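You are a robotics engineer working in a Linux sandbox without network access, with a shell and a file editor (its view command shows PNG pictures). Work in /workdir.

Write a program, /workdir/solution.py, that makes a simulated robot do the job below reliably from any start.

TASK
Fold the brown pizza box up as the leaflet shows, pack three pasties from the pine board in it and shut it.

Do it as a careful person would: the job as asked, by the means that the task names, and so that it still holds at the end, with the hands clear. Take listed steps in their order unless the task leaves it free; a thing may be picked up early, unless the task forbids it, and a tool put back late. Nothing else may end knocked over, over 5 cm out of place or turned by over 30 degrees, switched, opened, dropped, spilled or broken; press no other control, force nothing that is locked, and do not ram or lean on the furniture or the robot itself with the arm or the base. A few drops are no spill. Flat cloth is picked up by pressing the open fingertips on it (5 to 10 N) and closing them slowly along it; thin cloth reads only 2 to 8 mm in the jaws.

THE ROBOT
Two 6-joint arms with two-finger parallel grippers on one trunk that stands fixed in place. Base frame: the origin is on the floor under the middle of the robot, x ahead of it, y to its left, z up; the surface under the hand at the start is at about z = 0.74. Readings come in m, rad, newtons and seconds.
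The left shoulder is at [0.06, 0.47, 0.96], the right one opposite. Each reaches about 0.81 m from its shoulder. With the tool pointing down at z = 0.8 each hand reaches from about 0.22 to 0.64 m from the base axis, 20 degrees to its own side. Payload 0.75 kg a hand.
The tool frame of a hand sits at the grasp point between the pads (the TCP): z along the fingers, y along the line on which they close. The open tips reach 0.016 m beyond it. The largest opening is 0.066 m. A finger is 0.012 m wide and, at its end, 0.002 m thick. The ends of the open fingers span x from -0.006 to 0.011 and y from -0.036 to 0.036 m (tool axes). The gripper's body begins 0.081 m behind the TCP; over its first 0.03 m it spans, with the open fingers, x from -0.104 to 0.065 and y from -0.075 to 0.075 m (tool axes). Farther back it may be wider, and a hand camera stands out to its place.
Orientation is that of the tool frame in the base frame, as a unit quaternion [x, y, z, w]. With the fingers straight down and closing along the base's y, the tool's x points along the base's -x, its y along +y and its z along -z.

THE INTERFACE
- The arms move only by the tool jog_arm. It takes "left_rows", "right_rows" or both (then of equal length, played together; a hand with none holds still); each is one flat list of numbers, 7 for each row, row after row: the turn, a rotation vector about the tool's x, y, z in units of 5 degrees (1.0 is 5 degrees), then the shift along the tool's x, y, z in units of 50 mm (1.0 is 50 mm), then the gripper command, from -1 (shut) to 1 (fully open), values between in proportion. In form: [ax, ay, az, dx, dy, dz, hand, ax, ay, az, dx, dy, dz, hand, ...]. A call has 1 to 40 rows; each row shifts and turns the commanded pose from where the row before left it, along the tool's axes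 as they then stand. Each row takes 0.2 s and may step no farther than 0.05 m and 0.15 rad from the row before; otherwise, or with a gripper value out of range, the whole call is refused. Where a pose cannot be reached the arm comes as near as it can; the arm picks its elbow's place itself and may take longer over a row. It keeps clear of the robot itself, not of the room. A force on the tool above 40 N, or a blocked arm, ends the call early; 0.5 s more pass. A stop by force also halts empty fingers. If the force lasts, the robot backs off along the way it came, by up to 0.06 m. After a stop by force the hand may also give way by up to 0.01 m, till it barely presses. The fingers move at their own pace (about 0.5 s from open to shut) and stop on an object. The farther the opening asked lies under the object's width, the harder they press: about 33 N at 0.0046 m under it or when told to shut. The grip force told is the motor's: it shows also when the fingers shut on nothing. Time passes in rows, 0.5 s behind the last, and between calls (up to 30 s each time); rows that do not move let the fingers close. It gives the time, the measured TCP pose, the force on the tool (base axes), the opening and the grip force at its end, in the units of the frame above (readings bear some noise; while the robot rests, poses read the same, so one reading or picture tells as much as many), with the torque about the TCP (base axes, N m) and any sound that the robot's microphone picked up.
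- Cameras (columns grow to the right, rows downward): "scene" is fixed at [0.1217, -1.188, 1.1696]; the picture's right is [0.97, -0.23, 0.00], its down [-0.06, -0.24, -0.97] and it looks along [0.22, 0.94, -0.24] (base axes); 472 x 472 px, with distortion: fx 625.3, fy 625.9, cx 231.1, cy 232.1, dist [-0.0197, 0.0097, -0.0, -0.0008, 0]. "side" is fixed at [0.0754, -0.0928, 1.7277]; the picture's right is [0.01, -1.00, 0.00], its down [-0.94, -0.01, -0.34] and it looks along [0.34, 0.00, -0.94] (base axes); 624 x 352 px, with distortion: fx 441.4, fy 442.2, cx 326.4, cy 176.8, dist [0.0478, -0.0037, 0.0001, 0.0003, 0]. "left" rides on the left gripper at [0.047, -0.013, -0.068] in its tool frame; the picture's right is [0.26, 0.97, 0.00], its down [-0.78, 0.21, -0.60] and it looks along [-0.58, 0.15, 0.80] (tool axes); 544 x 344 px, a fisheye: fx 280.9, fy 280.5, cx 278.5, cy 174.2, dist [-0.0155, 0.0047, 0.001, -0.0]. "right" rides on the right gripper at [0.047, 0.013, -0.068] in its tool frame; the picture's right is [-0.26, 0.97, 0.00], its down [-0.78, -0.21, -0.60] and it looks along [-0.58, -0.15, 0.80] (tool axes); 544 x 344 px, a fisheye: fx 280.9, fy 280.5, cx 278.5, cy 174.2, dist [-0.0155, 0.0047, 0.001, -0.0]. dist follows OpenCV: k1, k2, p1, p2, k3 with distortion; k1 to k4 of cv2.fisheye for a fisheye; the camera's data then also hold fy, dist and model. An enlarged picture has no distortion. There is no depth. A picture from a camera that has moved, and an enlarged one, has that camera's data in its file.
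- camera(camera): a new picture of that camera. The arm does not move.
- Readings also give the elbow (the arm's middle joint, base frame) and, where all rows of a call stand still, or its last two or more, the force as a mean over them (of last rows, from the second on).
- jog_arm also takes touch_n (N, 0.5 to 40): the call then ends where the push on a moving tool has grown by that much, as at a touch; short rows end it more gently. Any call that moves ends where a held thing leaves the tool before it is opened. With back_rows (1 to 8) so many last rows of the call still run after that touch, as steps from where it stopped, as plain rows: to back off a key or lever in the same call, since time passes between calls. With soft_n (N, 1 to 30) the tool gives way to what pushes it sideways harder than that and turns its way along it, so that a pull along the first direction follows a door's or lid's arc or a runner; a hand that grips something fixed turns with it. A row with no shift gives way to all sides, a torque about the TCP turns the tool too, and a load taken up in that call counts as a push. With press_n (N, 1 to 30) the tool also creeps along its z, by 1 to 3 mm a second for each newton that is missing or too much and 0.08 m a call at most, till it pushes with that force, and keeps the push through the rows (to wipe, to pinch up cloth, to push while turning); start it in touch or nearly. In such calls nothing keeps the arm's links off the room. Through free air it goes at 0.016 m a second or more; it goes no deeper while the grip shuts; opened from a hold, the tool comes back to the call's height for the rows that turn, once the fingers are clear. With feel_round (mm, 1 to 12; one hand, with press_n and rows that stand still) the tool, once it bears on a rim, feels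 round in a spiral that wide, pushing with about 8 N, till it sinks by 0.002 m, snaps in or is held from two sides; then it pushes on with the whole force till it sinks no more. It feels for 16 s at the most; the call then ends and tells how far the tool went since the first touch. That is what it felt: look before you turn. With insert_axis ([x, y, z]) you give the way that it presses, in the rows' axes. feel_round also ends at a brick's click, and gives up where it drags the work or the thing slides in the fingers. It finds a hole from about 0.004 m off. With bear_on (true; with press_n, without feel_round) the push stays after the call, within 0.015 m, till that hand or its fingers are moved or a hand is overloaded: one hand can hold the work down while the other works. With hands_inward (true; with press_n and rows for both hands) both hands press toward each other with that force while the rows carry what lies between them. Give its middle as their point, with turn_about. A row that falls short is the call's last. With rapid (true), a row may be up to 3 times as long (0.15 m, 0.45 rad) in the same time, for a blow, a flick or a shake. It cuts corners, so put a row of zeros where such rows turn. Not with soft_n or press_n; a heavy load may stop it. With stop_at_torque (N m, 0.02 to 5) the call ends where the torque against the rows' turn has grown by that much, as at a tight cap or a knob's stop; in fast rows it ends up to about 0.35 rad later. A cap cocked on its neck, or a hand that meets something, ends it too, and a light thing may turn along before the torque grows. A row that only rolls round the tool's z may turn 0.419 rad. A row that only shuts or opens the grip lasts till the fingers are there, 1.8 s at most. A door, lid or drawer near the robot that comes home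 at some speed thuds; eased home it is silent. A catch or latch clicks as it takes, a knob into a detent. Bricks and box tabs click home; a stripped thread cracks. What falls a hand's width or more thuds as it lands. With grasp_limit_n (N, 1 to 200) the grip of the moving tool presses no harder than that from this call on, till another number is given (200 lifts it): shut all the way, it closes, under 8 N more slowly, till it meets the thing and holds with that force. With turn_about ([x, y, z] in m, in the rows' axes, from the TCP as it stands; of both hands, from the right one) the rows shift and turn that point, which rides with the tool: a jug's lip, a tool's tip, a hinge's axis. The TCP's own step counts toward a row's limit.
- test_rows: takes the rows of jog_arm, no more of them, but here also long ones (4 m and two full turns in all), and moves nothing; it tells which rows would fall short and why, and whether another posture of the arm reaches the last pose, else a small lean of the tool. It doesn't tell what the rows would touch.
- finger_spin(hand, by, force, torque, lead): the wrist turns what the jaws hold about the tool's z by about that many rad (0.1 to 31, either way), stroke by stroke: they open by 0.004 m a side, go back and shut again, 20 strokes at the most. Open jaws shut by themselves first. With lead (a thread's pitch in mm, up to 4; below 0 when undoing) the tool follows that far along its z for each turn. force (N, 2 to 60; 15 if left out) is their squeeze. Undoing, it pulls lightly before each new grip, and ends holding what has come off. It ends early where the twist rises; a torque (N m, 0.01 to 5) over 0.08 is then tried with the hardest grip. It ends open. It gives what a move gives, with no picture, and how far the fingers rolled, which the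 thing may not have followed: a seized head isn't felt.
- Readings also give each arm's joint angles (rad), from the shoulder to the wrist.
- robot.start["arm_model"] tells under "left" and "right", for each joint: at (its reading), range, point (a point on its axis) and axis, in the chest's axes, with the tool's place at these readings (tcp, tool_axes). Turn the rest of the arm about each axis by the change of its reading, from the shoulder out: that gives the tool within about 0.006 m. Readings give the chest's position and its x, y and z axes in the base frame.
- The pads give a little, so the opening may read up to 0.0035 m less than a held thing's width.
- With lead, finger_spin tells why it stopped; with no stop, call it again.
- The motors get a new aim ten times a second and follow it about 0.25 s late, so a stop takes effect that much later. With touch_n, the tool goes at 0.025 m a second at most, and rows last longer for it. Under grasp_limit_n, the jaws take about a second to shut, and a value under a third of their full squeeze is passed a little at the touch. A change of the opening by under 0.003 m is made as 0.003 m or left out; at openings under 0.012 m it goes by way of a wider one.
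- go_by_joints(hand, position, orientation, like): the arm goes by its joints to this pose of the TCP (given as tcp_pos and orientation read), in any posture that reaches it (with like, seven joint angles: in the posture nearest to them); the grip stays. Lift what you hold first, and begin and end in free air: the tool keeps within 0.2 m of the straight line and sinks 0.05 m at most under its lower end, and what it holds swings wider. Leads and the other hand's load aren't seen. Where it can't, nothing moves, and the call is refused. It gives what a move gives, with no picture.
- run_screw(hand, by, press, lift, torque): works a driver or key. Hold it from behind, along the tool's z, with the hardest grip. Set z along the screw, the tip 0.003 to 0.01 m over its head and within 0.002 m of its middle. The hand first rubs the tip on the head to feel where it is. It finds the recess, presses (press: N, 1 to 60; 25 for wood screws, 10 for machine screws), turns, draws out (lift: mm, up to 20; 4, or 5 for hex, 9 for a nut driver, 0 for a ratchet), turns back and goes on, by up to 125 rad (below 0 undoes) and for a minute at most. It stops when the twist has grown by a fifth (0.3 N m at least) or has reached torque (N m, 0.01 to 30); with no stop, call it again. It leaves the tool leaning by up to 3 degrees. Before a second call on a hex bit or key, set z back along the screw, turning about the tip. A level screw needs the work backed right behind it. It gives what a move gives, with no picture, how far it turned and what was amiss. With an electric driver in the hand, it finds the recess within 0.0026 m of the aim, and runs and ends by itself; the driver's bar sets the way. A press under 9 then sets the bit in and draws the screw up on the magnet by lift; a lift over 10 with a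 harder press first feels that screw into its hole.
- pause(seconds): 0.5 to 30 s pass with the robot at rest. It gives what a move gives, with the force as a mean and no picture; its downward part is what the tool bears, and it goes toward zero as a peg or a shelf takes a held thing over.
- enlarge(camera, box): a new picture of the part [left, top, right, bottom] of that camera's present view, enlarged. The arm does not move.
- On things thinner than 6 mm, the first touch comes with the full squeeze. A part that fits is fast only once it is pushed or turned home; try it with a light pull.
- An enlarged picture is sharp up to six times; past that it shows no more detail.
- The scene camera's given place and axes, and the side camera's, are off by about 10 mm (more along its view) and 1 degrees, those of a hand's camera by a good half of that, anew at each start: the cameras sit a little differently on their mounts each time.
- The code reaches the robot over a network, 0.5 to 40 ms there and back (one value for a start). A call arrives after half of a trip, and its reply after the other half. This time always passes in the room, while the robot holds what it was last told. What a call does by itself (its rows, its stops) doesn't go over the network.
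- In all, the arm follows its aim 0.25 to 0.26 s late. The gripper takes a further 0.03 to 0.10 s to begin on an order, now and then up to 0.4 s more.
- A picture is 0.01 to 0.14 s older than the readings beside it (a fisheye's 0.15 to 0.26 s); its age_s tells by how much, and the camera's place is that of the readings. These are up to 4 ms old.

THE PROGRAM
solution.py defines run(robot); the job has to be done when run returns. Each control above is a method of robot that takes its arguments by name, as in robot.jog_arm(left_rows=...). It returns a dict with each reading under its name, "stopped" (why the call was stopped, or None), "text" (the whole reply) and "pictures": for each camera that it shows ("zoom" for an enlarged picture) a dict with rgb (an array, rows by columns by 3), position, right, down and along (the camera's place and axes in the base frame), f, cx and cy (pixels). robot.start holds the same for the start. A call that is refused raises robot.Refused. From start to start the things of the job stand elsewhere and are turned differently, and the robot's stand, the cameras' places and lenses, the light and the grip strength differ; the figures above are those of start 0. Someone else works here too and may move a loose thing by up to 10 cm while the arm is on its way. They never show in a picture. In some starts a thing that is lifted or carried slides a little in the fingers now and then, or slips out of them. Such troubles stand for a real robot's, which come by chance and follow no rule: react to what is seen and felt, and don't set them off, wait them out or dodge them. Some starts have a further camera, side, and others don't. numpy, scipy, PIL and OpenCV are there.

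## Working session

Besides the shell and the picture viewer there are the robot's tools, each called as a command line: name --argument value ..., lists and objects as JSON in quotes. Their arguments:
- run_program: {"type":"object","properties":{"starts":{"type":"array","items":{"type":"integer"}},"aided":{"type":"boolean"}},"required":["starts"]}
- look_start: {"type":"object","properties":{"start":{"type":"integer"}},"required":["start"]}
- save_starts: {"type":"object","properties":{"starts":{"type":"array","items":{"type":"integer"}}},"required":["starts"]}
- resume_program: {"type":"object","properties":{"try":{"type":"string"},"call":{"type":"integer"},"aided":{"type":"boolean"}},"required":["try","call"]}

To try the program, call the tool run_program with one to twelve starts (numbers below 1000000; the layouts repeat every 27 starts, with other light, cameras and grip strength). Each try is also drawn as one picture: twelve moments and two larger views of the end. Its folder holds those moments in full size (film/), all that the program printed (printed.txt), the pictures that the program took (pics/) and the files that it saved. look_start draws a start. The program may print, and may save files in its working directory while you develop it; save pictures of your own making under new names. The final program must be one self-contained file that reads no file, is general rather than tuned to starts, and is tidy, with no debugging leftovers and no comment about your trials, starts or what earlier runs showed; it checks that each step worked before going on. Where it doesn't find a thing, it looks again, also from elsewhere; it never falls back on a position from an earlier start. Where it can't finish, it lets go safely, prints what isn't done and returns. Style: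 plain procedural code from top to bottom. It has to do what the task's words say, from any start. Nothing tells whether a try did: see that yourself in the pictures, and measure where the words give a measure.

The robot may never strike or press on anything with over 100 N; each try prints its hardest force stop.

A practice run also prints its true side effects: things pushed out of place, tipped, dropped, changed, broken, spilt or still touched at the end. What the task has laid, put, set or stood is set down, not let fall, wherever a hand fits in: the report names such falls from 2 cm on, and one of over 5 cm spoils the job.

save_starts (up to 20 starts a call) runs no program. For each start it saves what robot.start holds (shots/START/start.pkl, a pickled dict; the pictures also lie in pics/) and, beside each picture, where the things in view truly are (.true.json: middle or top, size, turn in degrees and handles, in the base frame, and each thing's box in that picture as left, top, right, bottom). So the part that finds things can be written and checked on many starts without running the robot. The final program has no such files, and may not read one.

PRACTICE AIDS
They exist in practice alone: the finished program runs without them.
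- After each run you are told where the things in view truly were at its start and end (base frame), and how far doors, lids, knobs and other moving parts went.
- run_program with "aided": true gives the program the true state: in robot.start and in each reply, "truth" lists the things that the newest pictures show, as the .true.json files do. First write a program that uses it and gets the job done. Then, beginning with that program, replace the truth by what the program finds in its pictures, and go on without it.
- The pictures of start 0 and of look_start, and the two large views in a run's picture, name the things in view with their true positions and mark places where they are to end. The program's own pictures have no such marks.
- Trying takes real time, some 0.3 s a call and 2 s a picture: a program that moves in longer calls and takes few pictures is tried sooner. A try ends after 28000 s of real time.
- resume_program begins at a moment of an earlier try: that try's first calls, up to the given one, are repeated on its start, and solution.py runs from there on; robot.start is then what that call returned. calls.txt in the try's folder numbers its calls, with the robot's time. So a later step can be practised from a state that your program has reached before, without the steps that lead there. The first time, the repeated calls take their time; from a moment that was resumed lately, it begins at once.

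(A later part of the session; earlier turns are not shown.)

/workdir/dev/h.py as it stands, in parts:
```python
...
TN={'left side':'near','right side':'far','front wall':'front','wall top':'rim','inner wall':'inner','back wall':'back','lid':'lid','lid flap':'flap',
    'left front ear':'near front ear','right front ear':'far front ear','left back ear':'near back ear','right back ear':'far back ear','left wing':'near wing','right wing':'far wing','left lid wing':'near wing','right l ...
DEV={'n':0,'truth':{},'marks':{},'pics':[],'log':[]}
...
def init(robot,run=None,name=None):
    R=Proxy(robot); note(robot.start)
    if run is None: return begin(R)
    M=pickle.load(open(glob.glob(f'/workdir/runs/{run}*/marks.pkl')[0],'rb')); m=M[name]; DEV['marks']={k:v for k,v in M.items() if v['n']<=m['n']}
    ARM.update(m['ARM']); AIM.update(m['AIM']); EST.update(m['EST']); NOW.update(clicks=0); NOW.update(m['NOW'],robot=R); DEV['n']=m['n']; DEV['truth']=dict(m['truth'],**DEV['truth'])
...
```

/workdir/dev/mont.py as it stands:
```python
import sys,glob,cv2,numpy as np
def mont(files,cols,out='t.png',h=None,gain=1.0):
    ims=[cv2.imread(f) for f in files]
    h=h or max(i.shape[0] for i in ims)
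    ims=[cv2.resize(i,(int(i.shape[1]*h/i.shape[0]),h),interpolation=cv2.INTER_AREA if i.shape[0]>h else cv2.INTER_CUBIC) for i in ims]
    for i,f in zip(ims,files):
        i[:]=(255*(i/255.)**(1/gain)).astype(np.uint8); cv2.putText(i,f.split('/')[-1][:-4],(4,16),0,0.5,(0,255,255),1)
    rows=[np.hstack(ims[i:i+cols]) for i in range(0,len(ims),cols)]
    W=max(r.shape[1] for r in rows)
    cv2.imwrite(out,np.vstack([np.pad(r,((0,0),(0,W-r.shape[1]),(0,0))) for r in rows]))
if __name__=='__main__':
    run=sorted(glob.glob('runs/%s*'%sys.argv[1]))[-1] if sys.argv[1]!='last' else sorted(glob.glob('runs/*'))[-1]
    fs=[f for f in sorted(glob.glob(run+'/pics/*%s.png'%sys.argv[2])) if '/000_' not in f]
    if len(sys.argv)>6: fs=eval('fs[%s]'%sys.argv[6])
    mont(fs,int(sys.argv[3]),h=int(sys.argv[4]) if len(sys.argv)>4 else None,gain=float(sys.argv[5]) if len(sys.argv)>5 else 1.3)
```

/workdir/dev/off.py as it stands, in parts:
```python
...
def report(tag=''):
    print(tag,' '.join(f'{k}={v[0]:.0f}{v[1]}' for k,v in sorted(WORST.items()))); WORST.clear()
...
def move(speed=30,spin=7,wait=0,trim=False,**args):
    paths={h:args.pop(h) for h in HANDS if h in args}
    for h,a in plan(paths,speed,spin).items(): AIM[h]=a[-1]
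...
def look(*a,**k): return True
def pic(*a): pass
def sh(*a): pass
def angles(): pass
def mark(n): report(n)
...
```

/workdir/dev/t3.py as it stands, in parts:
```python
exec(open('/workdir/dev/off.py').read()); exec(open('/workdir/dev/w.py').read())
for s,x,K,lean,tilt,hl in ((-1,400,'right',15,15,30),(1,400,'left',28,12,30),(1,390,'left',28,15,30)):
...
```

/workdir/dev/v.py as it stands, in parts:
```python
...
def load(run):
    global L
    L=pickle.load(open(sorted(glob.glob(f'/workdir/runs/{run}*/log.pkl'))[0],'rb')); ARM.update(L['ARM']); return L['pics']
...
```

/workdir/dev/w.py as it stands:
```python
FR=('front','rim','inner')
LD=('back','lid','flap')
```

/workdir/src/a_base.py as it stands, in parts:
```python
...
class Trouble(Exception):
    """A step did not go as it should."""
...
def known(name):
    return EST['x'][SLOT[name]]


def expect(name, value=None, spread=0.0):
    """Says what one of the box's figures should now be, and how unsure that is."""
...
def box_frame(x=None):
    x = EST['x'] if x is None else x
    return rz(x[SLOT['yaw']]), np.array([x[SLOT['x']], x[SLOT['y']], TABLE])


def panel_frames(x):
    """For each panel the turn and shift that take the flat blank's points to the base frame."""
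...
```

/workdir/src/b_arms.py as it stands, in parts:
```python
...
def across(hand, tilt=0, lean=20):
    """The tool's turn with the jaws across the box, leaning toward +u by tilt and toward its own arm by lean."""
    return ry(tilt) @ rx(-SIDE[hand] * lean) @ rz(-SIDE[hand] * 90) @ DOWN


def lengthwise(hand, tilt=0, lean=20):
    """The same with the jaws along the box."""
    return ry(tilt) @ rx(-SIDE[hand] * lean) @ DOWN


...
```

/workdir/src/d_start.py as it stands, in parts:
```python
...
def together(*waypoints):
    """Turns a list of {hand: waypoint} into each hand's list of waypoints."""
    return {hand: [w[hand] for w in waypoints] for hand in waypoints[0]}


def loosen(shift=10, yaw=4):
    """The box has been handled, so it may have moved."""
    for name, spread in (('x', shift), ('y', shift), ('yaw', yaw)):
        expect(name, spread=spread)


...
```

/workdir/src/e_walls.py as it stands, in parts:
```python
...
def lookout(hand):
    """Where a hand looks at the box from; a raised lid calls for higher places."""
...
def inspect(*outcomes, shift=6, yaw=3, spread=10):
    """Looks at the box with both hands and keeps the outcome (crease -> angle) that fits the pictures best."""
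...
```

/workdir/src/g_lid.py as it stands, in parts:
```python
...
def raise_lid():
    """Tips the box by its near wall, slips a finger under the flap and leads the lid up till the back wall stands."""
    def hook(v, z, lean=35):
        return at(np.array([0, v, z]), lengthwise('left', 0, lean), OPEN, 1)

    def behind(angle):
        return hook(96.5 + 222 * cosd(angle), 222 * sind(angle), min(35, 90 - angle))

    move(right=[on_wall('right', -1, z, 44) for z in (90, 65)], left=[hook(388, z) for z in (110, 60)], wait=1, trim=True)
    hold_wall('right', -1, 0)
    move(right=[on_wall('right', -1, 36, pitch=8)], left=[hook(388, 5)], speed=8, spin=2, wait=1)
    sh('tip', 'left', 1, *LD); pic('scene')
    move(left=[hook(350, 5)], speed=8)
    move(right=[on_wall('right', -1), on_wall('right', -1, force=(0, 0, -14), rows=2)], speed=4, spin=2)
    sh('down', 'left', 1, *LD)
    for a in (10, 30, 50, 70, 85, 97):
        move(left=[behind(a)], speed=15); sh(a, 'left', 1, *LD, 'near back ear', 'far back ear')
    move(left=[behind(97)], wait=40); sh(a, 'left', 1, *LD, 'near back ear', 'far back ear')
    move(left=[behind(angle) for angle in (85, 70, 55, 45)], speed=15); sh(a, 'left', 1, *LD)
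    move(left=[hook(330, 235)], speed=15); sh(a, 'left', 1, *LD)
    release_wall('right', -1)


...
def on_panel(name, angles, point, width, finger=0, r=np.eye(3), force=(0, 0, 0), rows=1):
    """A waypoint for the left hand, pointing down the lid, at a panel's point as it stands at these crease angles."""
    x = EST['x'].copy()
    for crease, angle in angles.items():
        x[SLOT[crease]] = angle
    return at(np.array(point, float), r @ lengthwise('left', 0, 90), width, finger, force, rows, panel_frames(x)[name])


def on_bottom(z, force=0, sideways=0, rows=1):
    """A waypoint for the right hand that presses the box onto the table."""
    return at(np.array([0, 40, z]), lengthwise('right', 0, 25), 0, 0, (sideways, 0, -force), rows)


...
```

resume_program --try "051_start3" --call 240 --aided true

```text
start 3: the program ran to its end; ended at 500 s after 29 calls; force stops 0; side effects: none; picture: runs/052_start3/film.png
truly, at the start (base frame, m): brown pizza box middle [0.464, -0.033, 0.741], turned -12.0 degrees; pasty middle [0.442, -0.323, 0.764], turned -92.0 degrees; brown pizza box inside top [0.465, -0.031, 0.743], turned -12.0 degrees; pasty middle [0.362, -0.326, 0.764], turned -81.0 degrees; pasty middle [0.522, -0.319, 0.764], turned -84.0 degrees; brown pizza box left side middle [0.351, -0.008, 0.741], turned to 0.0 degrees (shut 90.0, open 0.0); brown pizza box left back ear middle [0.377, 0.11, 0.741], turned to 0.0 degrees (shut 90.0, open 0.0); pine board middle [0.442, -0.323, 0.746], turned -87.0 degrees; brown pizza box back wall middle [0.49, 0.085, 0.741], turned to -0.0 degrees (shut 90.0, open 0.0); brown pizza box left front ear middle [0.325, -0.127, 0.741], turned to -0.0 degrees (shut 90.0, open 0.0);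 brown pizza box inner wall middle [0.427, -0.204, 0.741], turned to 0.0 degrees (shut 90.0, open 0.0); brown pizza box left lid wing middle [0.412, 0.224, 0.741], turned to 0.0 degrees (shut 90.0, open 0.0); brown pizza box wall top middle [0.432, -0.177, 0.741], turned to -0.0 degrees (shut 90.0, open 0.0); brown pizza box front wall middle [0.438, -0.151, 0.741], turned to -0.0 degrees (shut 90.0, open 0.0); brown pizza box lid middle [0.515, 0.198, 0.741], turned to 0.0 degrees (shut 90.0, open 0.0); brown pizza box right side middle [0.577, -0.057, 0.741], turned to 0.0 degrees (shut 90.0, open 0.0)
truly, at the end (base frame, m): brown pizza box middle [0.395, 0.021, 0.741], turned 1.0 degrees; pasty middle [0.442, -0.323, 0.764], turned -92.0 degrees; brown pizza box inside top [0.395, 0.023, 0.743], turned 1.0 degrees; pasty middle [0.362, -0.326, 0.764], turned -81.0 degrees; pasty middle [0.522, -0.319, 0.764], turned -84.0 degrees; brown pizza box wall top middle [0.397, -0.072, 0.79], turned to 90.1 degrees (shut 90.0, open 0.0); brown pizza box lid flap middle [0.389, 0.337, 0.863], turned to -3.8 degrees (shut 90.0, open 0.0); brown pizza box left side middle [0.303, 0.02, 0.766], turned to 89.2 degrees (shut 90.0, open 0.0); brown pizza box inner wall middle [0.397, -0.068, 0.766], turned to 89.1 degrees (shut 90.0, open 0.0); brown pizza box front wall middle [0.397, -0.075, 0.766], turned to 89.4 degrees (shut 90.0, open 0.0); brown pizza box left front ear middle [0.334, -0.073, 0.766], turned to 89.6 degrees (shut 90.0, open 0.0); brown pizza box right side middle [0.486, 0.023, 0.766], turned to 90.4 degrees (shut 90.0, open 0.0); brown pizza box left back ear middle [0.328, 0.116, 0.766], turned to 83.9 degrees (shut 90.0, open 0.0); brown pizza box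 right back ear middle [0.457, 0.117, 0.765], turned to 87.9 degrees (shut 90.0, open 0.0); brown pizza box back wall middle [0.393, 0.139, 0.754], turned to 31.0 degrees (shut 90.0, open 0.0); brown pizza box left lid wing middle [0.304, 0.231, 0.829], turned to 91.5 degrees (shut 90.0, open 0.0)
truly, parts that move: brown pizza box left side turns from 90 (shut) to 0 (open) degrees: 0 at the start, 0 to 89.2 on the way, 89.2 at the end; brown pizza box left back ear turns from 90 (shut) to 0 (open) degrees: 0 at the start, 0 to 86.7 on the way, 83.9 at the end; brown pizza box back wall turns from 90 (shut) to 0 (open) degrees: -0 at the start, -0 to 54.1 on the way, 31 at the end; brown pizza box left front ear turns from 90 (shut) to 0 (open) degrees: -0 at the start, -0 to 89.6 on the way, 89.6 at the end; brown pizza box inner wall turns from 90 (shut) to 0 (open) degrees: 0 at the start, 0 to 89.1 on the way, 89.1 at the end; brown pizza box left lid wing turns from 90 (shut) to 0 (open) degrees: 0 at the start, 0 to 172 on the way, 91.5 at the end; brown pizza box wall top turns from 90 (shut) to 0 (open) degrees: -0 at the start, -0 to 90.1 on the way, 90.1 at the end; brown pizza box front wall turns from 90 (shut) to 0 (open) degrees: -0 at the start, -0 to 89.4 on the way, 89.4 at the end
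243 fork [-106.5, 262.7, 102.9] F[-4, -1, 2] w40 77.2 36.4 -1.8 -4.0 box 397,24,1
244 fork [-90.2, 263.2, 104.5] F[-5, 0, 2] w40 102.1 36.0 -1.8 -4.0 box 396,23,1
245 fork [-76.4, 261.9, 107.0] F[-6, -1, 2] w37 119.6 34.7 -1.6 -4.0 box 396,23,1
246 fork [-64.8, 258.7, 110.5] F[-1, -1, 0] w29 137.2 37.1 -3.3 -4.0 box 396,23,1
  !! 247 stopped in row 2 (left hand): the held thing left the tool; the commanded pose is now the measured one
248 fork [-62.9, 258.5, 109.8] F[-3, -1, -2] w20 152.4 36.1 -2.3 -4.0 box 395,22,1
249 fork [-63.3, 258.8, 109.1] F[3, -3, 2] w6 172.0 34.4 -0.7 -4.0 box 394,22,1
   true front=89.4 rim=90.1 inner=89.1 back=33.1 flap=-3.8 near=89.2 nfe=89.6 nbe=84.0 nw=91.5 far=90.4 ffe=90.6 fbe=87.9 fw=79.5 box 395,22,1 est 399.7,17.6,-0.1
31.512770026885853 97.02476861441973 (80, 8)
[sq-1: call 255, 478 s]
258 fork [104.8, 266.1, 91.3] F[8, 0, -4] w38 79.4 33.1 -1.7 -3.8 box 395,22,1
259 fork [88.9, 265.1, 92.7] F[10, 0, -3] w38 107.3 33.6 -1.7 -3.8 box 395,22,1
260 fork [76.8, 264.4, 94.0] F[10, 0, -4] w36 123.7 32.6 -1.7 -3.8 box 395,22,1
261 fork [67.4, 261.4, 98.6] F[11, -1, -4] w28 137.1 32.9 -2.1 -3.8 box 395,22,1
262 fork [63.1, 260.7, 100.8] F[11, 0, -5] w19 151.9 33.5 -2.0 -3.8 box 395,22,1
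263 fork [62.0, 262.5, 98.2] F[-1, 0, 3] w6 172.0 32.1 -1.6 -3.8 box 395,22,1
   true front=89.4 rim=90.1 inner=89.1 back=31.0 flap=-3.8 near=89.2 nfe=89.6 nbe=83.9 nw=91.5 far=90.4 ffe=90.6 fbe=87.9 fw=91.2 box 395,21,1 est 399.4,17.2,0.4
29.207343406294527 92.21640742664589 (93, 4)
[sq1: call 269, 500 s]
```

```bash
cd /workdir; cat >> src/g_lid.py <<'E'


def fold_flap():
    """Pinches the flap and turns the hand about its crease."""
    start = known('flap')

    def pinch(angle, width, back_off=0, rows=1):
        return on_panel('flap', {'flap': angle}, [0, 346 + back_off, 1.5], width, rows=rows)

    move(left=[pinch(start, OPEN, 80), pinch(start, OPEN, 40)], right=[on_bottom(110), on_bottom(20)], wait=1, trim=True)
    move(left=[pinch(start, OPEN)], right=[on_bottom(2), on_bottom(2, 15, rows=2)], speed=12)
    move(left=[pinch(start, 0, rows=3)], wait=2)
    if not 1 < opening('left') < 6:
        raise Trouble('the flap is not in the jaws')
    move(left=[pinch(angle, 0) for angle in np.linspace(start, 118, 7)], speed=8, wait=12)
    sh('flap', 'left', 0, *LD)
    move(left=[pinch(angle, 0) for angle in (100, 80, 65)] + [pinch(65, 30, rows=3), pinch(65, 30, 70)], speed=15)
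    move(right=[on_bottom(2), on_bottom(110)])
E
cat > src/k_shut.py <<'E'
# ---------------------------------------------------------------- shutting the box

def on_lid(angle, s, gap=0):
    """A point over the lid's outer face, s from its hinge, when the lid has come round by angle from lying open."""
    back = min(angle, 89)
    return np.array([0, 96.5, 1.5]) + rx(back) @ [0, 48.3, 0] + rx(angle) @ [0, s, -1.5 - gap]


def shut_lid():
    """The left hand leads the lid round and backs the box; the right hand tucks the flap in and presses it home."""
    def rear(angle, s, gap, lean, width, push=0, forward=0):
        return at(on_lid(angle, s, gap), lengthwise('left', 0, lean), width, -1, rx(angle) @ [0, 0, push] - [0, forward, 0])

    def stop(v, z, lean=45, width=0, push=0):
        return at(np.array([0, v, z]), lengthwise('right', 0, lean), width, -1, (0, push, 0))

    start = known('back')
    W = (*LD, 'near wing', 'far wing')
    move(left=[rear(start, 260, 20, 50, 4), rear(start, 215, 30, 62, 4)], right=[stop(-140, 110), stop(-115, 25)], wait=1, trim=True)
    move(left=[rear(start, 160, 30, 65, 4)], right=[stop(-101, 25)], speed=15)
    for step in ((50, 160, 8, 62, 4), (70, 150, 2, 55, 20), (85, 100, 0, 45, 50, 0.5), (100, 50, 0, 50, OPEN, 1), (115, 49, 0, 55, OPEN, 1),
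                 (128, 48, 0, 57, OPEN, 1), (140, 48, 0, 52, OPEN, 1), (153, 48, 0, 42, 65, 1)):
        move(left=[rear(*step)], speed=10, spin=4); pic('scene'); sh(step[0], 'left', -1, *W)
    mark('half')
    move(right=[stop(-150, 40), stop(-160, 165, 20, OPEN), stop(-102, 150, 8, OPEN)], wait=1, trim=True)
    for v, z, width, push in ((-100, 88, OPEN, 0), (-85, 86, 58, 2), (-73, 84, 50, 4), (-77, 68, 50, 4), (-80, 54, 50, 4)):
        move(right=[stop(v, z, 8, width, push)], left=[rear(156, 48, 0, 40, 65, 1, push)], speed=6); pic('scene'); sh('tuck', 'right', -1, *W)
    move(right=[stop(-100, 70, 8, 50), stop(-100, 110, 8, 0)], left=[rear(175, 48, 0, 25, 60, 3)], speed=8); pic('scene'); sh('off', 'right', -1, *W)
    move(right=[stop(-72, 90, 8), stop(-72, 52, 8), dict(stop(-72, 50, 8), F=np.array([0, 0, -10]), rows=3)], speed=8, wait=2); pic('scene'); sh('press', 'right', -1, *W)
    move(right=[stop(-72, 52, 8), stop(-72, 130, 8)], left=[rear(178, 40, 5, 25, OPEN), rear(178, 30, 90, 25, OPEN)])
E
cat > dev/x.py <<'E'
exec(open('/workdir/dev/off.py').read())
def opening(h): return max(3,AIM[h]['w'])
for n in ('near','far','front','rim','inner','near front ear','far front ear','near back ear','far back ear','near wing','far wing'): expect(n,90)
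expect('back',30)
move(**{h:[lookout(h)] for h in HANDS}); report('look')
fold_flap(); report('flap'); expect('flap',65)
move(**{h:[lookout(h)] for h in HANDS}); report('look')
shut_lid(); report('shut')
E
python3 dev/x.py
cat > solution.py <<'E'
exec(open('/workdir/dev/h.py').read()); exec(open('/workdir/dev/w.py').read())
@guarded
def run(robot):
    init(robot,'052','sq1')
    fold_flap()
    inspect({'back':known('back'),'flap':65}); angles(); print(known('back'),known('flap'),NOW['seen'][1:]); mark('flap')
    shut_lid(); NOW['robot'].pause(seconds=10); pic('scene'); pic('left'); pic('right'); angles(); mark('shut')
E
```

```text
look l limit=45j4 l q5=72 r limit=31j1 r q5=71 stand=214r table=236rcarr+1
flap hands=72 l limit=24j4 l q5=54 r limit=12j1 r q5=46 stand=171r table=45rcarr-1
look l limit=45j4 l q5=75 r limit=22j1 r q5=60 stand=195r table=158rcarr-1
half l limit=34j1 l q5=37 r limit=31j1 r q5=36 stand=171r table=38lcarr+1
shut hands=66 l limit=36j1 l q5=35 r limit=25j1 r q5=38 stand=171r table=52rcarr-1
```

resume_program --try "052_start3" --call 269 --aided true

```text
start 3: the program ran to its end; ended at 552 s after 37 calls; force stops 1, the hardest at 47 N; side effects: oven box lid is still touched; oven box flap is still touched; picture: runs/053_start3/film.png
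truly, at the start (base frame, m): brown pizza box middle [0.464, -0.033, 0.741], turned -12.0 degrees; pasty middle [0.442, -0.323, 0.764], turned -92.0 degrees; brown pizza box inside top [0.465, -0.031, 0.743], turned -12.0 degrees; pasty middle [0.362, -0.326, 0.764], turned -81.0 degrees; pasty middle [0.522, -0.319, 0.764], turned -84.0 degrees; brown pizza box left side middle [0.351, -0.008, 0.741], turned to 0.0 degrees (shut 90.0, open 0.0); brown pizza box left back ear middle [0.377, 0.11, 0.741], turned to 0.0 degrees (shut 90.0, open 0.0); pine board middle [0.442, -0.323, 0.746], turned -87.0 degrees; brown pizza box back wall middle [0.49, 0.085, 0.741], turned to -0.0 degrees (shut 90.0, open 0.0); brown pizza box left front ear middle [0.325, -0.127, 0.741], turned to -0.0 degrees (shut 90.0, open 0.0); brown pizza box inner wall middle [0.427, -0.204, 0.741], turned to 0.0 degrees (shut 90.0, open 0.0); brown pizza box left lid wing middle [0.412, 0.224, 0.741], turned to 0.0 degrees (shut 90.0, open 0.0); brown pizza box wall top middle [0.432, -0.177, 0.741], turned to -0.0 degrees (shut 90.0, open 0.0); brown pizza box front wall middle [0.438, -0.151, 0.741], turned to -0.0 degrees (shut 90.0, open 0.0); brown pizza box lid middle [0.515, 0.198, 0.741], turned to 0.0 degrees (shut 90.0, open 0.0); brown pizza box right side middle [0.577, -0.057, 0.741], turned to 0.0 degrees (shut 90.0, open 0.0)
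truly, at the end (base frame, m): brown pizza box middle [0.41, 0.027, 0.773], turned 4.0 degrees; pasty middle [0.442, -0.323, 0.764], turned -92.0 degrees; brown pizza box inside top [0.409, 0.029, 0.774], turned 4.0 degrees; pasty middle [0.362, -0.326, 0.764], turned -81.0 degrees; pasty middle [0.522, -0.319, 0.764], turned -84.0 degrees; brown pizza box lid flap middle [0.414, -0.044, 0.856], turned to 61.9 degrees (shut 90.0, open 0.0); brown pizza box wall top middle [0.414, -0.044, 0.849], turned to 89.8 degrees (shut 90.0, open 0.0); brown pizza box inner wall middle [0.414, -0.049, 0.826], turned to 89.4 degrees (shut 90.0, open 0.0); brown pizza box front wall middle [0.415, -0.056, 0.828], turned to 90.6 degrees (shut 90.0, open 0.0); brown pizza box back wall middle [0.403, 0.127, 0.764], turned to 87.8 degrees (shut 90.0, open 0.0); brown pizza box lid middle [0.408, 0.054, 0.827], turned to 85.0 degrees (shut 90.0, open 0.0); brown pizza box right back ear middle [0.468, 0.127, 0.765], turned to 89.5 degrees (shut 90.0, open 0.0); brown pizza box left front ear middle [0.352, -0.056, 0.827], turned to 90.7 degrees (shut 90.0, open 0.0); brown pizza box left back ear middle [0.339, 0.119, 0.765], turned to 89.4 degrees (shut 90.0, open 0.0); brown pizza box right lid wing middle [0.496, 0.048, 0.812], turned to 89.4 degrees (shut 90.0, open 0.0); brown pizza box right side middle [0.5, 0.041, 0.796], turned to 90.4 degrees (shut 90.0, open 0.0)
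truly, parts that move: brown pizza box left side turns from 90 (shut) to 0 (open) degrees: 0 at the start, 0 to 89.2 on the way, 89.2 at the end; brown pizza box left back ear turns from 90 (shut) to 0 (open) degrees: 0 at the start, 0 to 90.1 on the way, 89.4 at the end; brown pizza box back wall turns from 90 (shut) to 0 (open) degrees: -0 at the start, -0 to 90.6 on the way, 87.8 at the end; brown pizza box left front ear turns from 90 (shut) to 0 (open) degrees: -0 at the start, -0 to 90.7 on the way, 90.7 at the end; brown pizza box inner wall turns from 90 (shut) to 0 (open) degrees: 0 at the start, 0 to 89.4 on the way, 89.4 at the end; brown pizza box left lid wing turns from 90 (shut) to 0 (open) degrees: 0 at the start, 0 to 172 on the way, 89.4 at the end; brown pizza box wall top turns from 90 (shut) to 0 (open) degrees: -0 at the start, -0 to 90.1 on the way, 89.8 at the end; brown pizza box front wall turns from 90 (shut) to 0 (open) degrees: -0 at the start, -0 to 90.6 on the way, 90.6 at the end
273 flap [0.2, 280.6, 126.5] F[-3, 4, 2] w2 29.9 -0.0 115.5 box 395,21,1
   true front=89.4 rim=90.0 inner=89.1 back=30.5 flap=63.4 near=89.2 nfe=89.6 nbe=83.9 nw=91.4 far=90.4 ffe=90.6 fbe=87.9 fw=91.2 box 395,21,1 est 399.6,16.8,0.4
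29.46183738056383 64.35496679638798 (95, 5)
[flap: call 278, 524 s]
282 50 [2.9, 236.2, 154.4] F[-1, 0, -5] w3 48.6 0.4 63.3 91.4 91.2 box 395,21,1
284 70 [1.1, 166.4, 188.3] F[0, 0, -3] w20 67.6 3.0 63.3 91.4 91.2 box 395,20,1
286 85 [1.6, 107.3, 151.8] F[-4, 3, 1] w50 82.6 5.7 63.2 91.4 91.2 box 395,20,1
288 100 [3.1, 86.2, 97.7] F[-4, 5, 3] w66 90.5 8.4 63.2 91.4 91.2 box 395,20,1 tilt3 z5
290 115 [6.9, 77.5, 95.6] F[-5, 5, 3] w66 90.6 17.5 63.2 91.4 91.2 box 396,16,1
292 128 [6.0, 69.0, 89.4] F[-4, 5, 6] w66 90.5 29.2 63.2 91.4 91.2 box 396,16,1
294 140 [5.6, 60.8, 83.9] F[0, 2, 0] w66 90.5 40.9 63.2 91.4 91.2 box 396,16,1
296 153 [5.5, 53.2, 75.3] F[1, 1, -1] w66 90.5 54.6 63.1 91.4 91.2 box 396,16,1
[half: call 296, 542 s]
299 tuck [6.3, -96.2, 104.0] F[-1, -3, 14] w66 84.7 72.5 58.5 90.3 90.3 box 398,15,2 tilt5 z9
301 tuck [8.6, -85.3, 100.5] F[-6, -12, 11] w66 86.7 85.6 59.4 89.5 89.6 box 400,20,2 tilt20 z33
303 tuck [13.7, -80.1, 101.1] F[-4, -18, 17] w66 86.6 85.9 60.4 89.5 89.6 box 405,24,2 tilt21 z34
305 tuck [17.0, -82.3, 95.5] F[-2, -18, 30] w66 86.6 86.3 58.9 89.4 89.5 box 407,25,3 tilt19 z32
  !! 306 stopped in row 3 (right hand): the force on the tool passed its limit at 47 N (the readings are from after the stop); the commanded pose is now the measured one
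olution.py", line 7, in run
    shut_lid(); NOW['robot'].pause(seconds=10); pic('scene'); pic('left'); pic('right'); angles(); mark('shut')
    ~~~~~~~~^^
  File "/workdir/src/k_shut.py", line 27, in shut_lid
    move(right=[stop(v, z, 8, width, push)], left=[rear(156, 48, 0, 40, 65, 1, push)], speed=6); pic('scene'); sh('tuck', 'right', -1, *W)
    ~~~~^^^^^^^^^^^^^^^^^^^^^^^^^^^^^^^^^^^^^^^^^^^^^^^^^^^^^^^^^^^^^^^^^^^^^^^^^^^^^^^^^^^^^^^
  File "/workdir/src/b_arms.py", line 159, in move
    raise Trouble(stop)
<run_path>.Trouble: stopped in row 3 (right hand): the force on the tool passed its limit at 47 N (the readings are from after the stop); the commanded pose is now the measured one

[error: call 306, 552 s]
```

```bash
cd /workdir; ls runs/053_start3/pics | grep scene.png | tr '\n' ' '; cat > dev/crop.py <<'E'
import sys,glob,cv2,numpy as np
run=sorted(glob.glob('runs/%s*'%sys.argv[1]))[-1]
fs=eval("sorted(f for f in glob.glob(run+'/pics/*scene.png') if '/000_' not in f)[%s]"%sys.argv[2]); x0,y0,x1,y1=map(int,sys.argv[3].split(',')); k=float(sys.argv[4]); cols=int(sys.argv[5])
ims=[cv2.resize((255*(cv2.imread(f)[y0:y1,x0:x1]/255.)**(1/1.5)).astype(np.uint8),None,fx=k,fy=k,interpolation=cv2.INTER_CUBIC) for f in fs]
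cv2.imwrite('t.png',np.vstack([np.hstack(ims[i:i+cols]+[ims[0]*0]*(cols-len(ims[i:i+cols]))) for i in range(0,len(ims),cols)]))
E
python3 dev/crop.py 053 -6: 110,150,280,320 2.5 3
```

```text
339_scene.png 341_scene.png 343_scene.png 345_scene.png 347_scene.png 349_scene.png 351_scene.png 353_scene.png 356_scene.png 358_scene.png 360_scene.png 362_scene.png 
```

View /workdir/t.png

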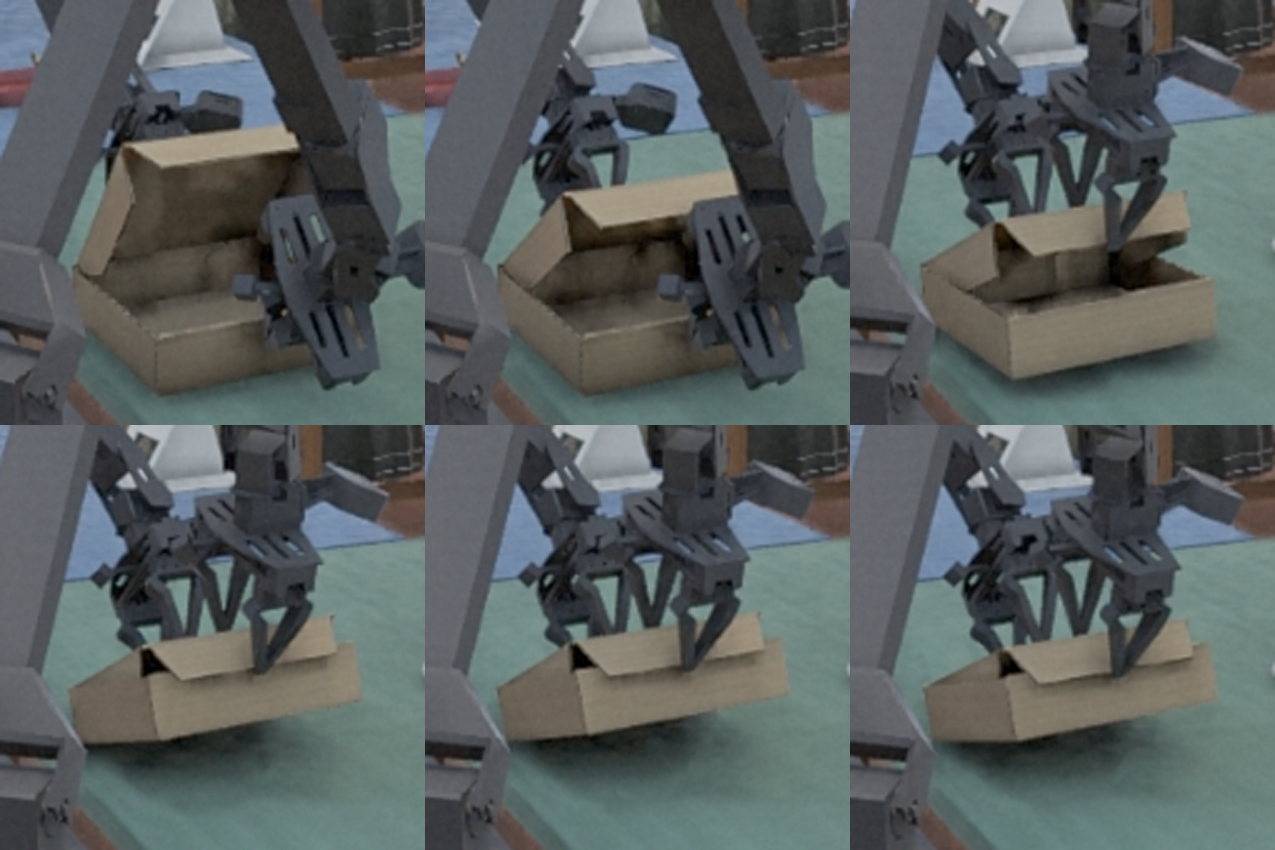

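```bash
cd /workdir; cat > src/k_shut.py <<'E'
# ---------------------------------------------------------------- shutting the box

def behind_lid(angle, s, gap, lean, width, push=0, forward=0):
    """A waypoint for the left hand: its front finger on the lid, s from the hinge, the other one behind the box."""
    point = np.array([0, 96.5, 1.5]) + rx(min(angle, 89)) @ [0, 48.3, 0] + rx(angle) @ [0, s, -1.5 - gap]
    return at(point, lengthwise('left', 0, lean), width, -1, rx(angle) @ [0, 0, push] - [0, forward, 0])


def before_box(v, z, lean=45, force=(0, 0), rows=1):
    """A waypoint for the right hand's shut fingers at the front of the box."""
    return at(np.array([0, v, z]), lengthwise('right', 0, lean), 0, 0, (0, *force), rows)


def lead_lid():
    """Leads the lid round till its wings are inside the side walls; the right hand keeps the box from sliding."""
    start = known('back')
    move(left=[behind_lid(start, 260, 20, 50, 4), behind_lid(start, 215, 30, 62, 4)], right=[before_box(-140, 110), before_box(-115, 25)], wait=1, trim=True)
    move(left=[behind_lid(start, 160, 30, 65, 4)], right=[before_box(-100, 25)], speed=15)
    path = ((50, 160, 8, 62, 4), (70, 150, 2, 55, 20), (85, 100, 0, 45, 50, 0.5), (100, 55, 0, 50, OPEN, 1), (115, 50, 0, 55, OPEN, 1),
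            (128, 48, 0, 57, OPEN, 1), (140, 50, 0, 49, OPEN, 1), (155, 56, 0, 34, OPEN, 0.5))
    move(left=[behind_lid(*step) for step in path], right=[before_box(-100, 25, force=(f, 0)) for f in (0, 0, 0.5, 1.5, 1.5, 1, 1, 0.5)], speed=10, spin=4)


def tuck_flap():
    """Pushes the flap under the lid with the right hand's fingertips and takes the lid down till the flap is in."""
    def poke(lid, flap, gap=0, push=0):
        x = EST['x'].copy()
        x[[SLOT['lid'], SLOT['flap']]] = lid, flap
        (r, t), (axes, origin) = panel_frames(x)['flap'], box_frame()
        _, v, z = axes.T @ (r @ [0, 348, -gap - 2] + t - origin)
        return {'right': before_box(v, z, 35, (push, -0.2 * push)), 'left': behind_lid(max(155, 85 + lid), 56, 0, 34, OPEN, 0.5, push)}

    W = (*LD, 'near wing', 'far wing')
    move(right=[before_box(-150, 40), at(np.array([-20, -130, 170]), across('right', 0, 10), OPEN)], wait=2, trim=True)
    expect('back', 89, 1.5)
    expect('lid', 62, 6)
    loosen(4, 1)
    print(look('right'), NOW['seen'][1:], known('back'), known('lid'), known('flap')); angles()
    lid, flap = known('lid'), known('flap')
    move(right=[poke(lid, flap, 60)['right'], poke(lid, flap, 20)['right']], wait=1, trim=True)
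    for step in ((lid, flap), (lid + 2, 85, 0, 2), (68, 100, 0, 3), (72, 110, 0, 4), (77, 110, 0, 4), (84, 103, 0, 4)):
        move(**together(poke(*step)), speed=5); pic('scene'); sh('tuck', 'right', 0, *W)
    move(right=[before_box(-100, 75, 35), before_box(-75, 90, 10)], left=[behind_lid(175, 56, 0, 20, 60, 3)], speed=10); pic('scene'); sh('off', 'right', 0, *W)
    move(right=[before_box(-70, 53, 10), before_box(-70, 51, 10, (0, -10), 3)], speed=8, wait=2); pic('scene'); sh('press', 'right', 0, *W)
    move(right=[before_box(-70, 53, 10), before_box(-70, 130, 10)], left=[behind_lid(178, 50, 5, 20, OPEN), behind_lid(178, 30, 90, 20, OPEN)])
E
sed -i 's/^shut_lid(); report.*/lead_lid(); report("lead"); tuck_flap(); report("tuck")/' dev/x.py; sed -i "1a NOW['seen']=(0,0,0)" dev/x.py; python3 dev/x.py
cat > solution.py <<'E'
exec(open('/workdir/dev/h.py').read()); exec(open('/workdir/dev/w.py').read())
@guarded
def run(robot):
    init(robot,'053','flap')
    lead_lid(); pic('scene'); angles(); mark('half')
    tuck_flap(); NOW['robot'].pause(seconds=10); pic('scene'); pic('left'); pic('right'); angles(); mark('shut')
E
```

```text
look l limit=45j4 l q5=72 r limit=31j1 r q5=71 stand=214r table=236rcarr+1
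flap hands=72 l limit=24j4 l q5=54 r limit=12j1 r q5=46 stand=171r table=45rcarr-1
look l limit=45j4 l q5=75 r limit=22j1 r q5=60 stand=195r table=158rcarr-1
lead l limit=34j1 l q5=36 r limit=31j1 r q5=36 stand=171r table=38lcarr+1
True (0, 0) 89.0 62.0 65.0
tuck hands=65 l limit=35j1 l q5=34 r limit=27j1 r q5=35 stand=171r table=52rcarr-1
```

resume_program --try "053_start3" --call 278 --aided true

```text
start 3: the program ran to its end; ended at 572 s after 29 calls; force stops 0; side effects: none; picture: runs/054_start3/film.png
truly, at the start (base frame, m): brown pizza box middle [0.464, -0.033, 0.741], turned -12.0 degrees; pasty middle [0.442, -0.323, 0.764], turned -92.0 degrees; brown pizza box inside top [0.465, -0.031, 0.743], turned -12.0 degrees; pasty middle [0.362, -0.326, 0.764], turned -81.0 degrees; pasty middle [0.522, -0.319, 0.764], turned -84.0 degrees; brown pizza box left side middle [0.351, -0.008, 0.741], turned to 0.0 degrees (shut 90.0, open 0.0); brown pizza box left back ear middle [0.377, 0.11, 0.741], turned to 0.0 degrees (shut 90.0, open 0.0); pine board middle [0.442, -0.323, 0.746], turned -87.0 degrees; brown pizza box back wall middle [0.49, 0.085, 0.741], turned to -0.0 degrees (shut 90.0, open 0.0); brown pizza box left front ear middle [0.325, -0.127, 0.741], turned to -0.0 degrees (shut 90.0, open 0.0); brown pizza box inner wall middle [0.427, -0.204, 0.741], turned to 0.0 degrees (shut 90.0, open 0.0); brown pizza box left lid wing middle [0.412, 0.224, 0.741], turned to 0.0 degrees (shut 90.0, open 0.0); brown pizza box wall top middle [0.432, -0.177, 0.741], turned to -0.0 degrees (shut 90.0, open 0.0); brown pizza box front wall middle [0.438, -0.151, 0.741], turned to -0.0 degrees (shut 90.0, open 0.0); brown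 pizza box lid middle [0.515, 0.198, 0.741], turned to 0.0 degrees (shut 90.0, open 0.0); brown pizza box right side middle [0.577, -0.057, 0.741], turned to 0.0 degrees (shut 90.0, open 0.0)
truly, at the end (base frame, m): brown pizza box middle [0.392, 0.008, 0.741], turned 1.0 degrees; pasty middle [0.442, -0.323, 0.764], turned -92.0 degrees; brown pizza box inside top [0.392, 0.01, 0.743], turned 1.0 degrees; pasty middle [0.362, -0.326, 0.764], turned -81.0 degrees; pasty middle [0.522, -0.319, 0.764], turned -84.0 degrees; brown pizza box wall top middle [0.393, -0.085, 0.79], turned to 90.0 degrees (shut 90.0, open 0.0); brown pizza box lid middle [0.391, 0.014, 0.786], turned to 93.5 degrees (shut 90.0, open 0.0); brown pizza box back wall middle [0.39, 0.105, 0.766], turned to 88.5 degrees (shut 90.0, open 0.0); brown pizza box inner wall middle [0.393, -0.082, 0.766], turned to 89.1 degrees (shut 90.0, open 0.0); brown pizza box lid flap middle [0.393, -0.077, 0.763], turned to 86.4 degrees (shut 90.0, open 0.0); brown pizza box front wall middle [0.393, -0.089, 0.766], turned to 89.4 degrees (shut 90.0, open 0.0); brown pizza box right back ear middle [0.454, 0.103, 0.765], turned to 89.5 degrees (shut 90.0, open 0.0); brown pizza box left back ear middle [0.325, 0.1, 0.766], turned to 90.8 degrees (shut 90.0, open 0.0); brown pizza box left front ear middle [0.331, -0.086, 0.766], turned to 89.6 degrees (shut 90.0, open 0.0); brown pizza box right lid wing middle [0.478, 0.013, 0.767], turned to 90.9 degrees (shut 90.0, open 0.0); brown pizza box right side middle [0.483, 0.01, 0.766], turned to 90.4 degrees (shut 90.0, open 0.0)
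truly, parts that move: brown pizza box left side turns from 90 (shut) to 0 (open) degrees: 0 at the start, 0 to 89.2 on the way, 89.2 at the end; brown pizza box left back ear turns from 90 (shut) to 0 (open) degrees: 0 at the start, 0 to 90.9 on the way, 90.8 at the end; brown pizza box back wall turns from 90 (shut) to 0 (open) degrees: -0 at the start, -0 to 90.5 on the way, 88.5 at the end; brown pizza box left front ear turns from 90 (shut) to 0 (open) degrees: -0 at the start, -0 to 89.6 on the way, 89.6 at the end; brown pizza box inner wall turns from 90 (shut) to 0 (open) degrees: 0 at the start, 0 to 89.1 on the way, 89.1 at the end; brown pizza box left lid wing turns from 90 (shut) to 0 (open) degrees: 0 at the start, 0 to 91.5 on the way, 91.2 at the end; brown pizza box wall top turns from 90 (shut) to 0 (open) degrees: -0 at the start, -0 to 90.1 on the way, 90 at the end; brown pizza box front wall turns from 90 (shut) to 0 (open) degrees: -0 at the start, -0 to 89.4 on the way, 89.4 at the end
   true front=89.4 rim=90.0 inner=89.1 back=90.5 lid=60.3 flap=63.1 near=89.2 nfe=89.6 nbe=90.1 nw=91.4 far=90.4 ffe=90.6 fbe=90.1 fw=91.2 box 395,21,1 est 399.6,16.8,0.4
[half: call 283, 538 s]
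True (193, 3) 90.22046373031013 59.680407004000315 64.30109571835716
   true front=89.4 rim=90.0 inner=89.1 back=90.5 lid=58.6 flap=63.1 near=89.2 nfe=89.6 nbe=90.0 nw=91.4 far=90.4 ffe=90.6 fbe=90.0 fw=91.2 box 395,18,1 est 399.2,15.0,0.8
288 tuck [-0.2, -80.1, 134.8] F[-5, -4, 2] w0 90.5 57.9 63.3 91.4 91.2 box 395,16,1
290 tuck [-0.3, -78.0, 124.6] F[2, -2, 4] w0 90.3 60.1 81.4 91.4 91.2 box 394,17,1
292 tuck [-1.8, -77.0, 100.8] F[1, -2, 3] w0 90.5 59.3 107.7 91.4 91.2 box 394,16,1
294 tuck [-4.9, -74.5, 87.4] F[-3, -4, 3] w0 90.5 62.7 119.4 91.4 91.2 box 392,12,1
296 tuck [-5.7, -75.2, 73.7] F[0, -4, 5] w0 90.0 68.1 123.2 91.4 91.2 box 391,11,1
298 tuck [-3.4, -81.0, 51.0] F[0, -4, 5] w0 86.5 78.9 116.1 91.4 91.2 box 393,10,1
300 off [1.8, -73.4, 91.0] F[-4, -6, 0] w0 86.6 84.5 90.7 91.2 91.0 box 392,8,1
302 press [-2.0, -73.7, 42.9] F[0, -2, 8] w0 88.6 93.5 86.4 91.2 90.9 box 392,8,1
   true front=89.4 rim=90.0 inner=89.1 back=88.5 lid=93.5 flap=86.4 near=89.2 nfe=89.6 nbe=90.8 nw=91.2 far=90.4 ffe=90.6 fbe=89.5 fw=90.9 box 392,8,1 est 399.2,15.0,0.8
[shut: call 307, 562 s]
```

View /workdir/runs/054_start3/film.png

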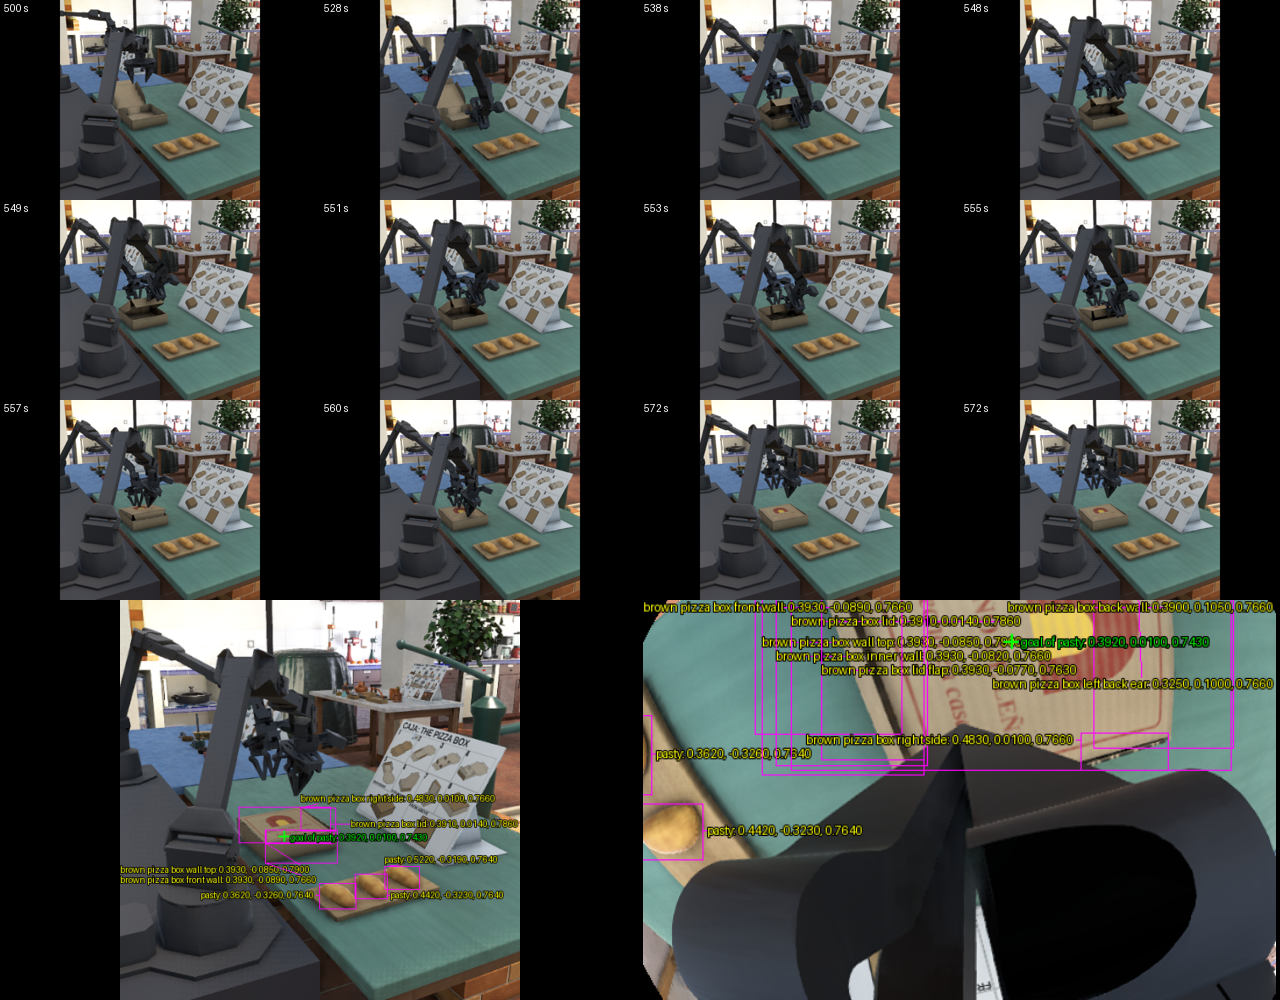

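```bash
cd /workdir; python3 - <<'E'
import json,glob,numpy as np
for s in range(27):
    T=[]
    for f in glob.glob(f'shots/{s}/pics/*.true.json'):
        t=json.load(open(f)); t=t if isinstance(t,list) else t.get('things',t)
        T+=t
    P={tuple(t['centre']):t for t in T if t['name']=='pasty'}; B=[t for t in T if t['name']=='pine board'][0]; X=[t for t in T if t['name']=='brown pizza box'][0]
    print(s,'board',np.round(np.array(B['centre'][:2])*1e3).astype(int),round(B['yaw']),'|',' '.join(f"{c[0]*1e3:.0f},{c[1]*1e3:.0f},{t['yaw']:.0f}" for c,t in sorted(P.items())),'| box',np.round(np.array(X['centre'][:2])*1e3).astype(int),round(X['yaw']), set(t['name'] for t in T if 'box' not in t['name'])-{'pasty','pine board'} or '')
print(list(P.values())[0]); print(B)
E
```

```text
0 board [ 436 -296] -91 | 356,-295,-85 436,-296,-96 516,-297,-88 | box [374 -15] -1 
1 board [ 459 -338] -77 | 381,-356,-71 459,-338,-82 537,-321,-74 | box [329  -2] -23 
2 board [ 395 -332] -104 | 317,-312,-98 395,-332,-109 472,-351,-101 | box [353  25] -19 
3 board [ 442 -323] -87 | 362,-326,-81 442,-323,-92 522,-319,-84 | box [464 -33] -12 
4 board [ 450 -309] -96 | 370,-301,-90 450,-309,-101 529,-318,-93 | box [423  22] 19 
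5 board [ 445 -341] -114 | 372,-309,-108 445,-341,-119 519,-373,-111 | box [423  28] 24 
6 board [ 436 -298] -92 | 357,-295,-86 436,-298,-97 516,-301,-89 | box [399  26] -18 
7 board [ 365 -354] -111 | 291,-325,-105 365,-354,-116 440,-384,-108 | box [361  13] -22 
8 board [ 430 -310] -102 | 352,-294,-96 430,-310,-107 508,-326,-99 | box [404  31] 1 
9 board [ 419 -313] -86 | 339,-319,-80 419,-313,-91 499,-307,-83 | box [420  -2] -29 
10 board [ 369 -336] -87 | 289,-340,-81 369,-336,-92 449,-333,-84 | box [374 -42] -24 
11 board [ 376 -321] -95 | 296,-314,-89 376,-321,-100 456,-328,-92 | box [412 -26] 37 
12 board [ 424 -296] -90 | 344,-297,-84 424,-296,-95 504,-296,-87 | box [407   0] 10 
13 board [ 331 -316] -85 | 251,-323,-79 331,-316,-90 411,-309,-82 | box [432   7] 26 
14 board [ 434 -317] -90 | 354,-317,-84 434,-317,-95 514,-316,-87 | box [333 -34] 9 
15 board [ 379 -331] -77 | 301,-349,-71 379,-331,-82 457,-312,-74 | box [402 -12] 30 
16 board [ 453 -310] -91 | 373,-308,-85 453,-310,-96 533,-311,-88 | box [376   8] -22 
17 board [ 471 -305] -94 | 391,-299,-88 471,-305,-99 551,-311,-91 | box [398  23] 18 
18 board [ 475 -301] -85 | 395,-308,-79 475,-301,-90 554,-295,-82 | box [384 -23] -29 
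19 board [ 449 -332] -81 | 370,-345,-75 449,-332,-86 528,-319,-78 | box [432   7] -12 
20 board [ 393 -335] -88 | 313,-337,-82 393,-335,-93 473,-333,-85 | box [400  13] -13 
21 board [ 396 -360] -109 | 321,-333,-103 396,-360,-114 472,-386,-106 | box [420   1] 2 
22 board [ 420 -345] -73 | 344,-369,-67 420,-345,-78 496,-321,-70 | box [422  22] 34 
23 board [ 398 -307] -85 | 318,-314,-79 398,-307,-90 477,-300,-82 | box [338 -41] 13 
24 board [ 418 -326] -94 | 338,-321,-88 418,-326,-99 498,-332,-91 | box [438 -10] 21 
25 board [ 398 -328] -108 | 322,-303,-102 398,-328,-113 473,-354,-105 | box [436  16] 23 
26 board [ 423 -321] -103 | 345,-304,-97 423,-321,-108 501,-338,-100 | box [348   8] -1 
{'name': 'pasty', 'centre': [0.501, -0.338, 0.764], 'size': [0.094, 0.046, 0.024], 'yaw': -100.0, 'tilt': 0, 'foot_top_z': [0.752, 0.775]}
{'name': 'pine board', 'centre': [0.423, -0.321, 0.746], 'size': [0.125, 0.25, 0.012], 'yaw': -103.0, 'tilt': 0, 'foot_top_z': [0.74, 0.752], 'box': [369, 144, 450, 241]}
```

```bash
cd /workdir; python3 - <<'E'
import sys; sys.path.insert(0,'dev')
from mont import *
mont([glob.glob(f'shots/{s}/pics/*right.png')[0] for s in (0,5,7,13,18,22,31,36,38)],3,h=300)
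E
```

```text
(no output)
```

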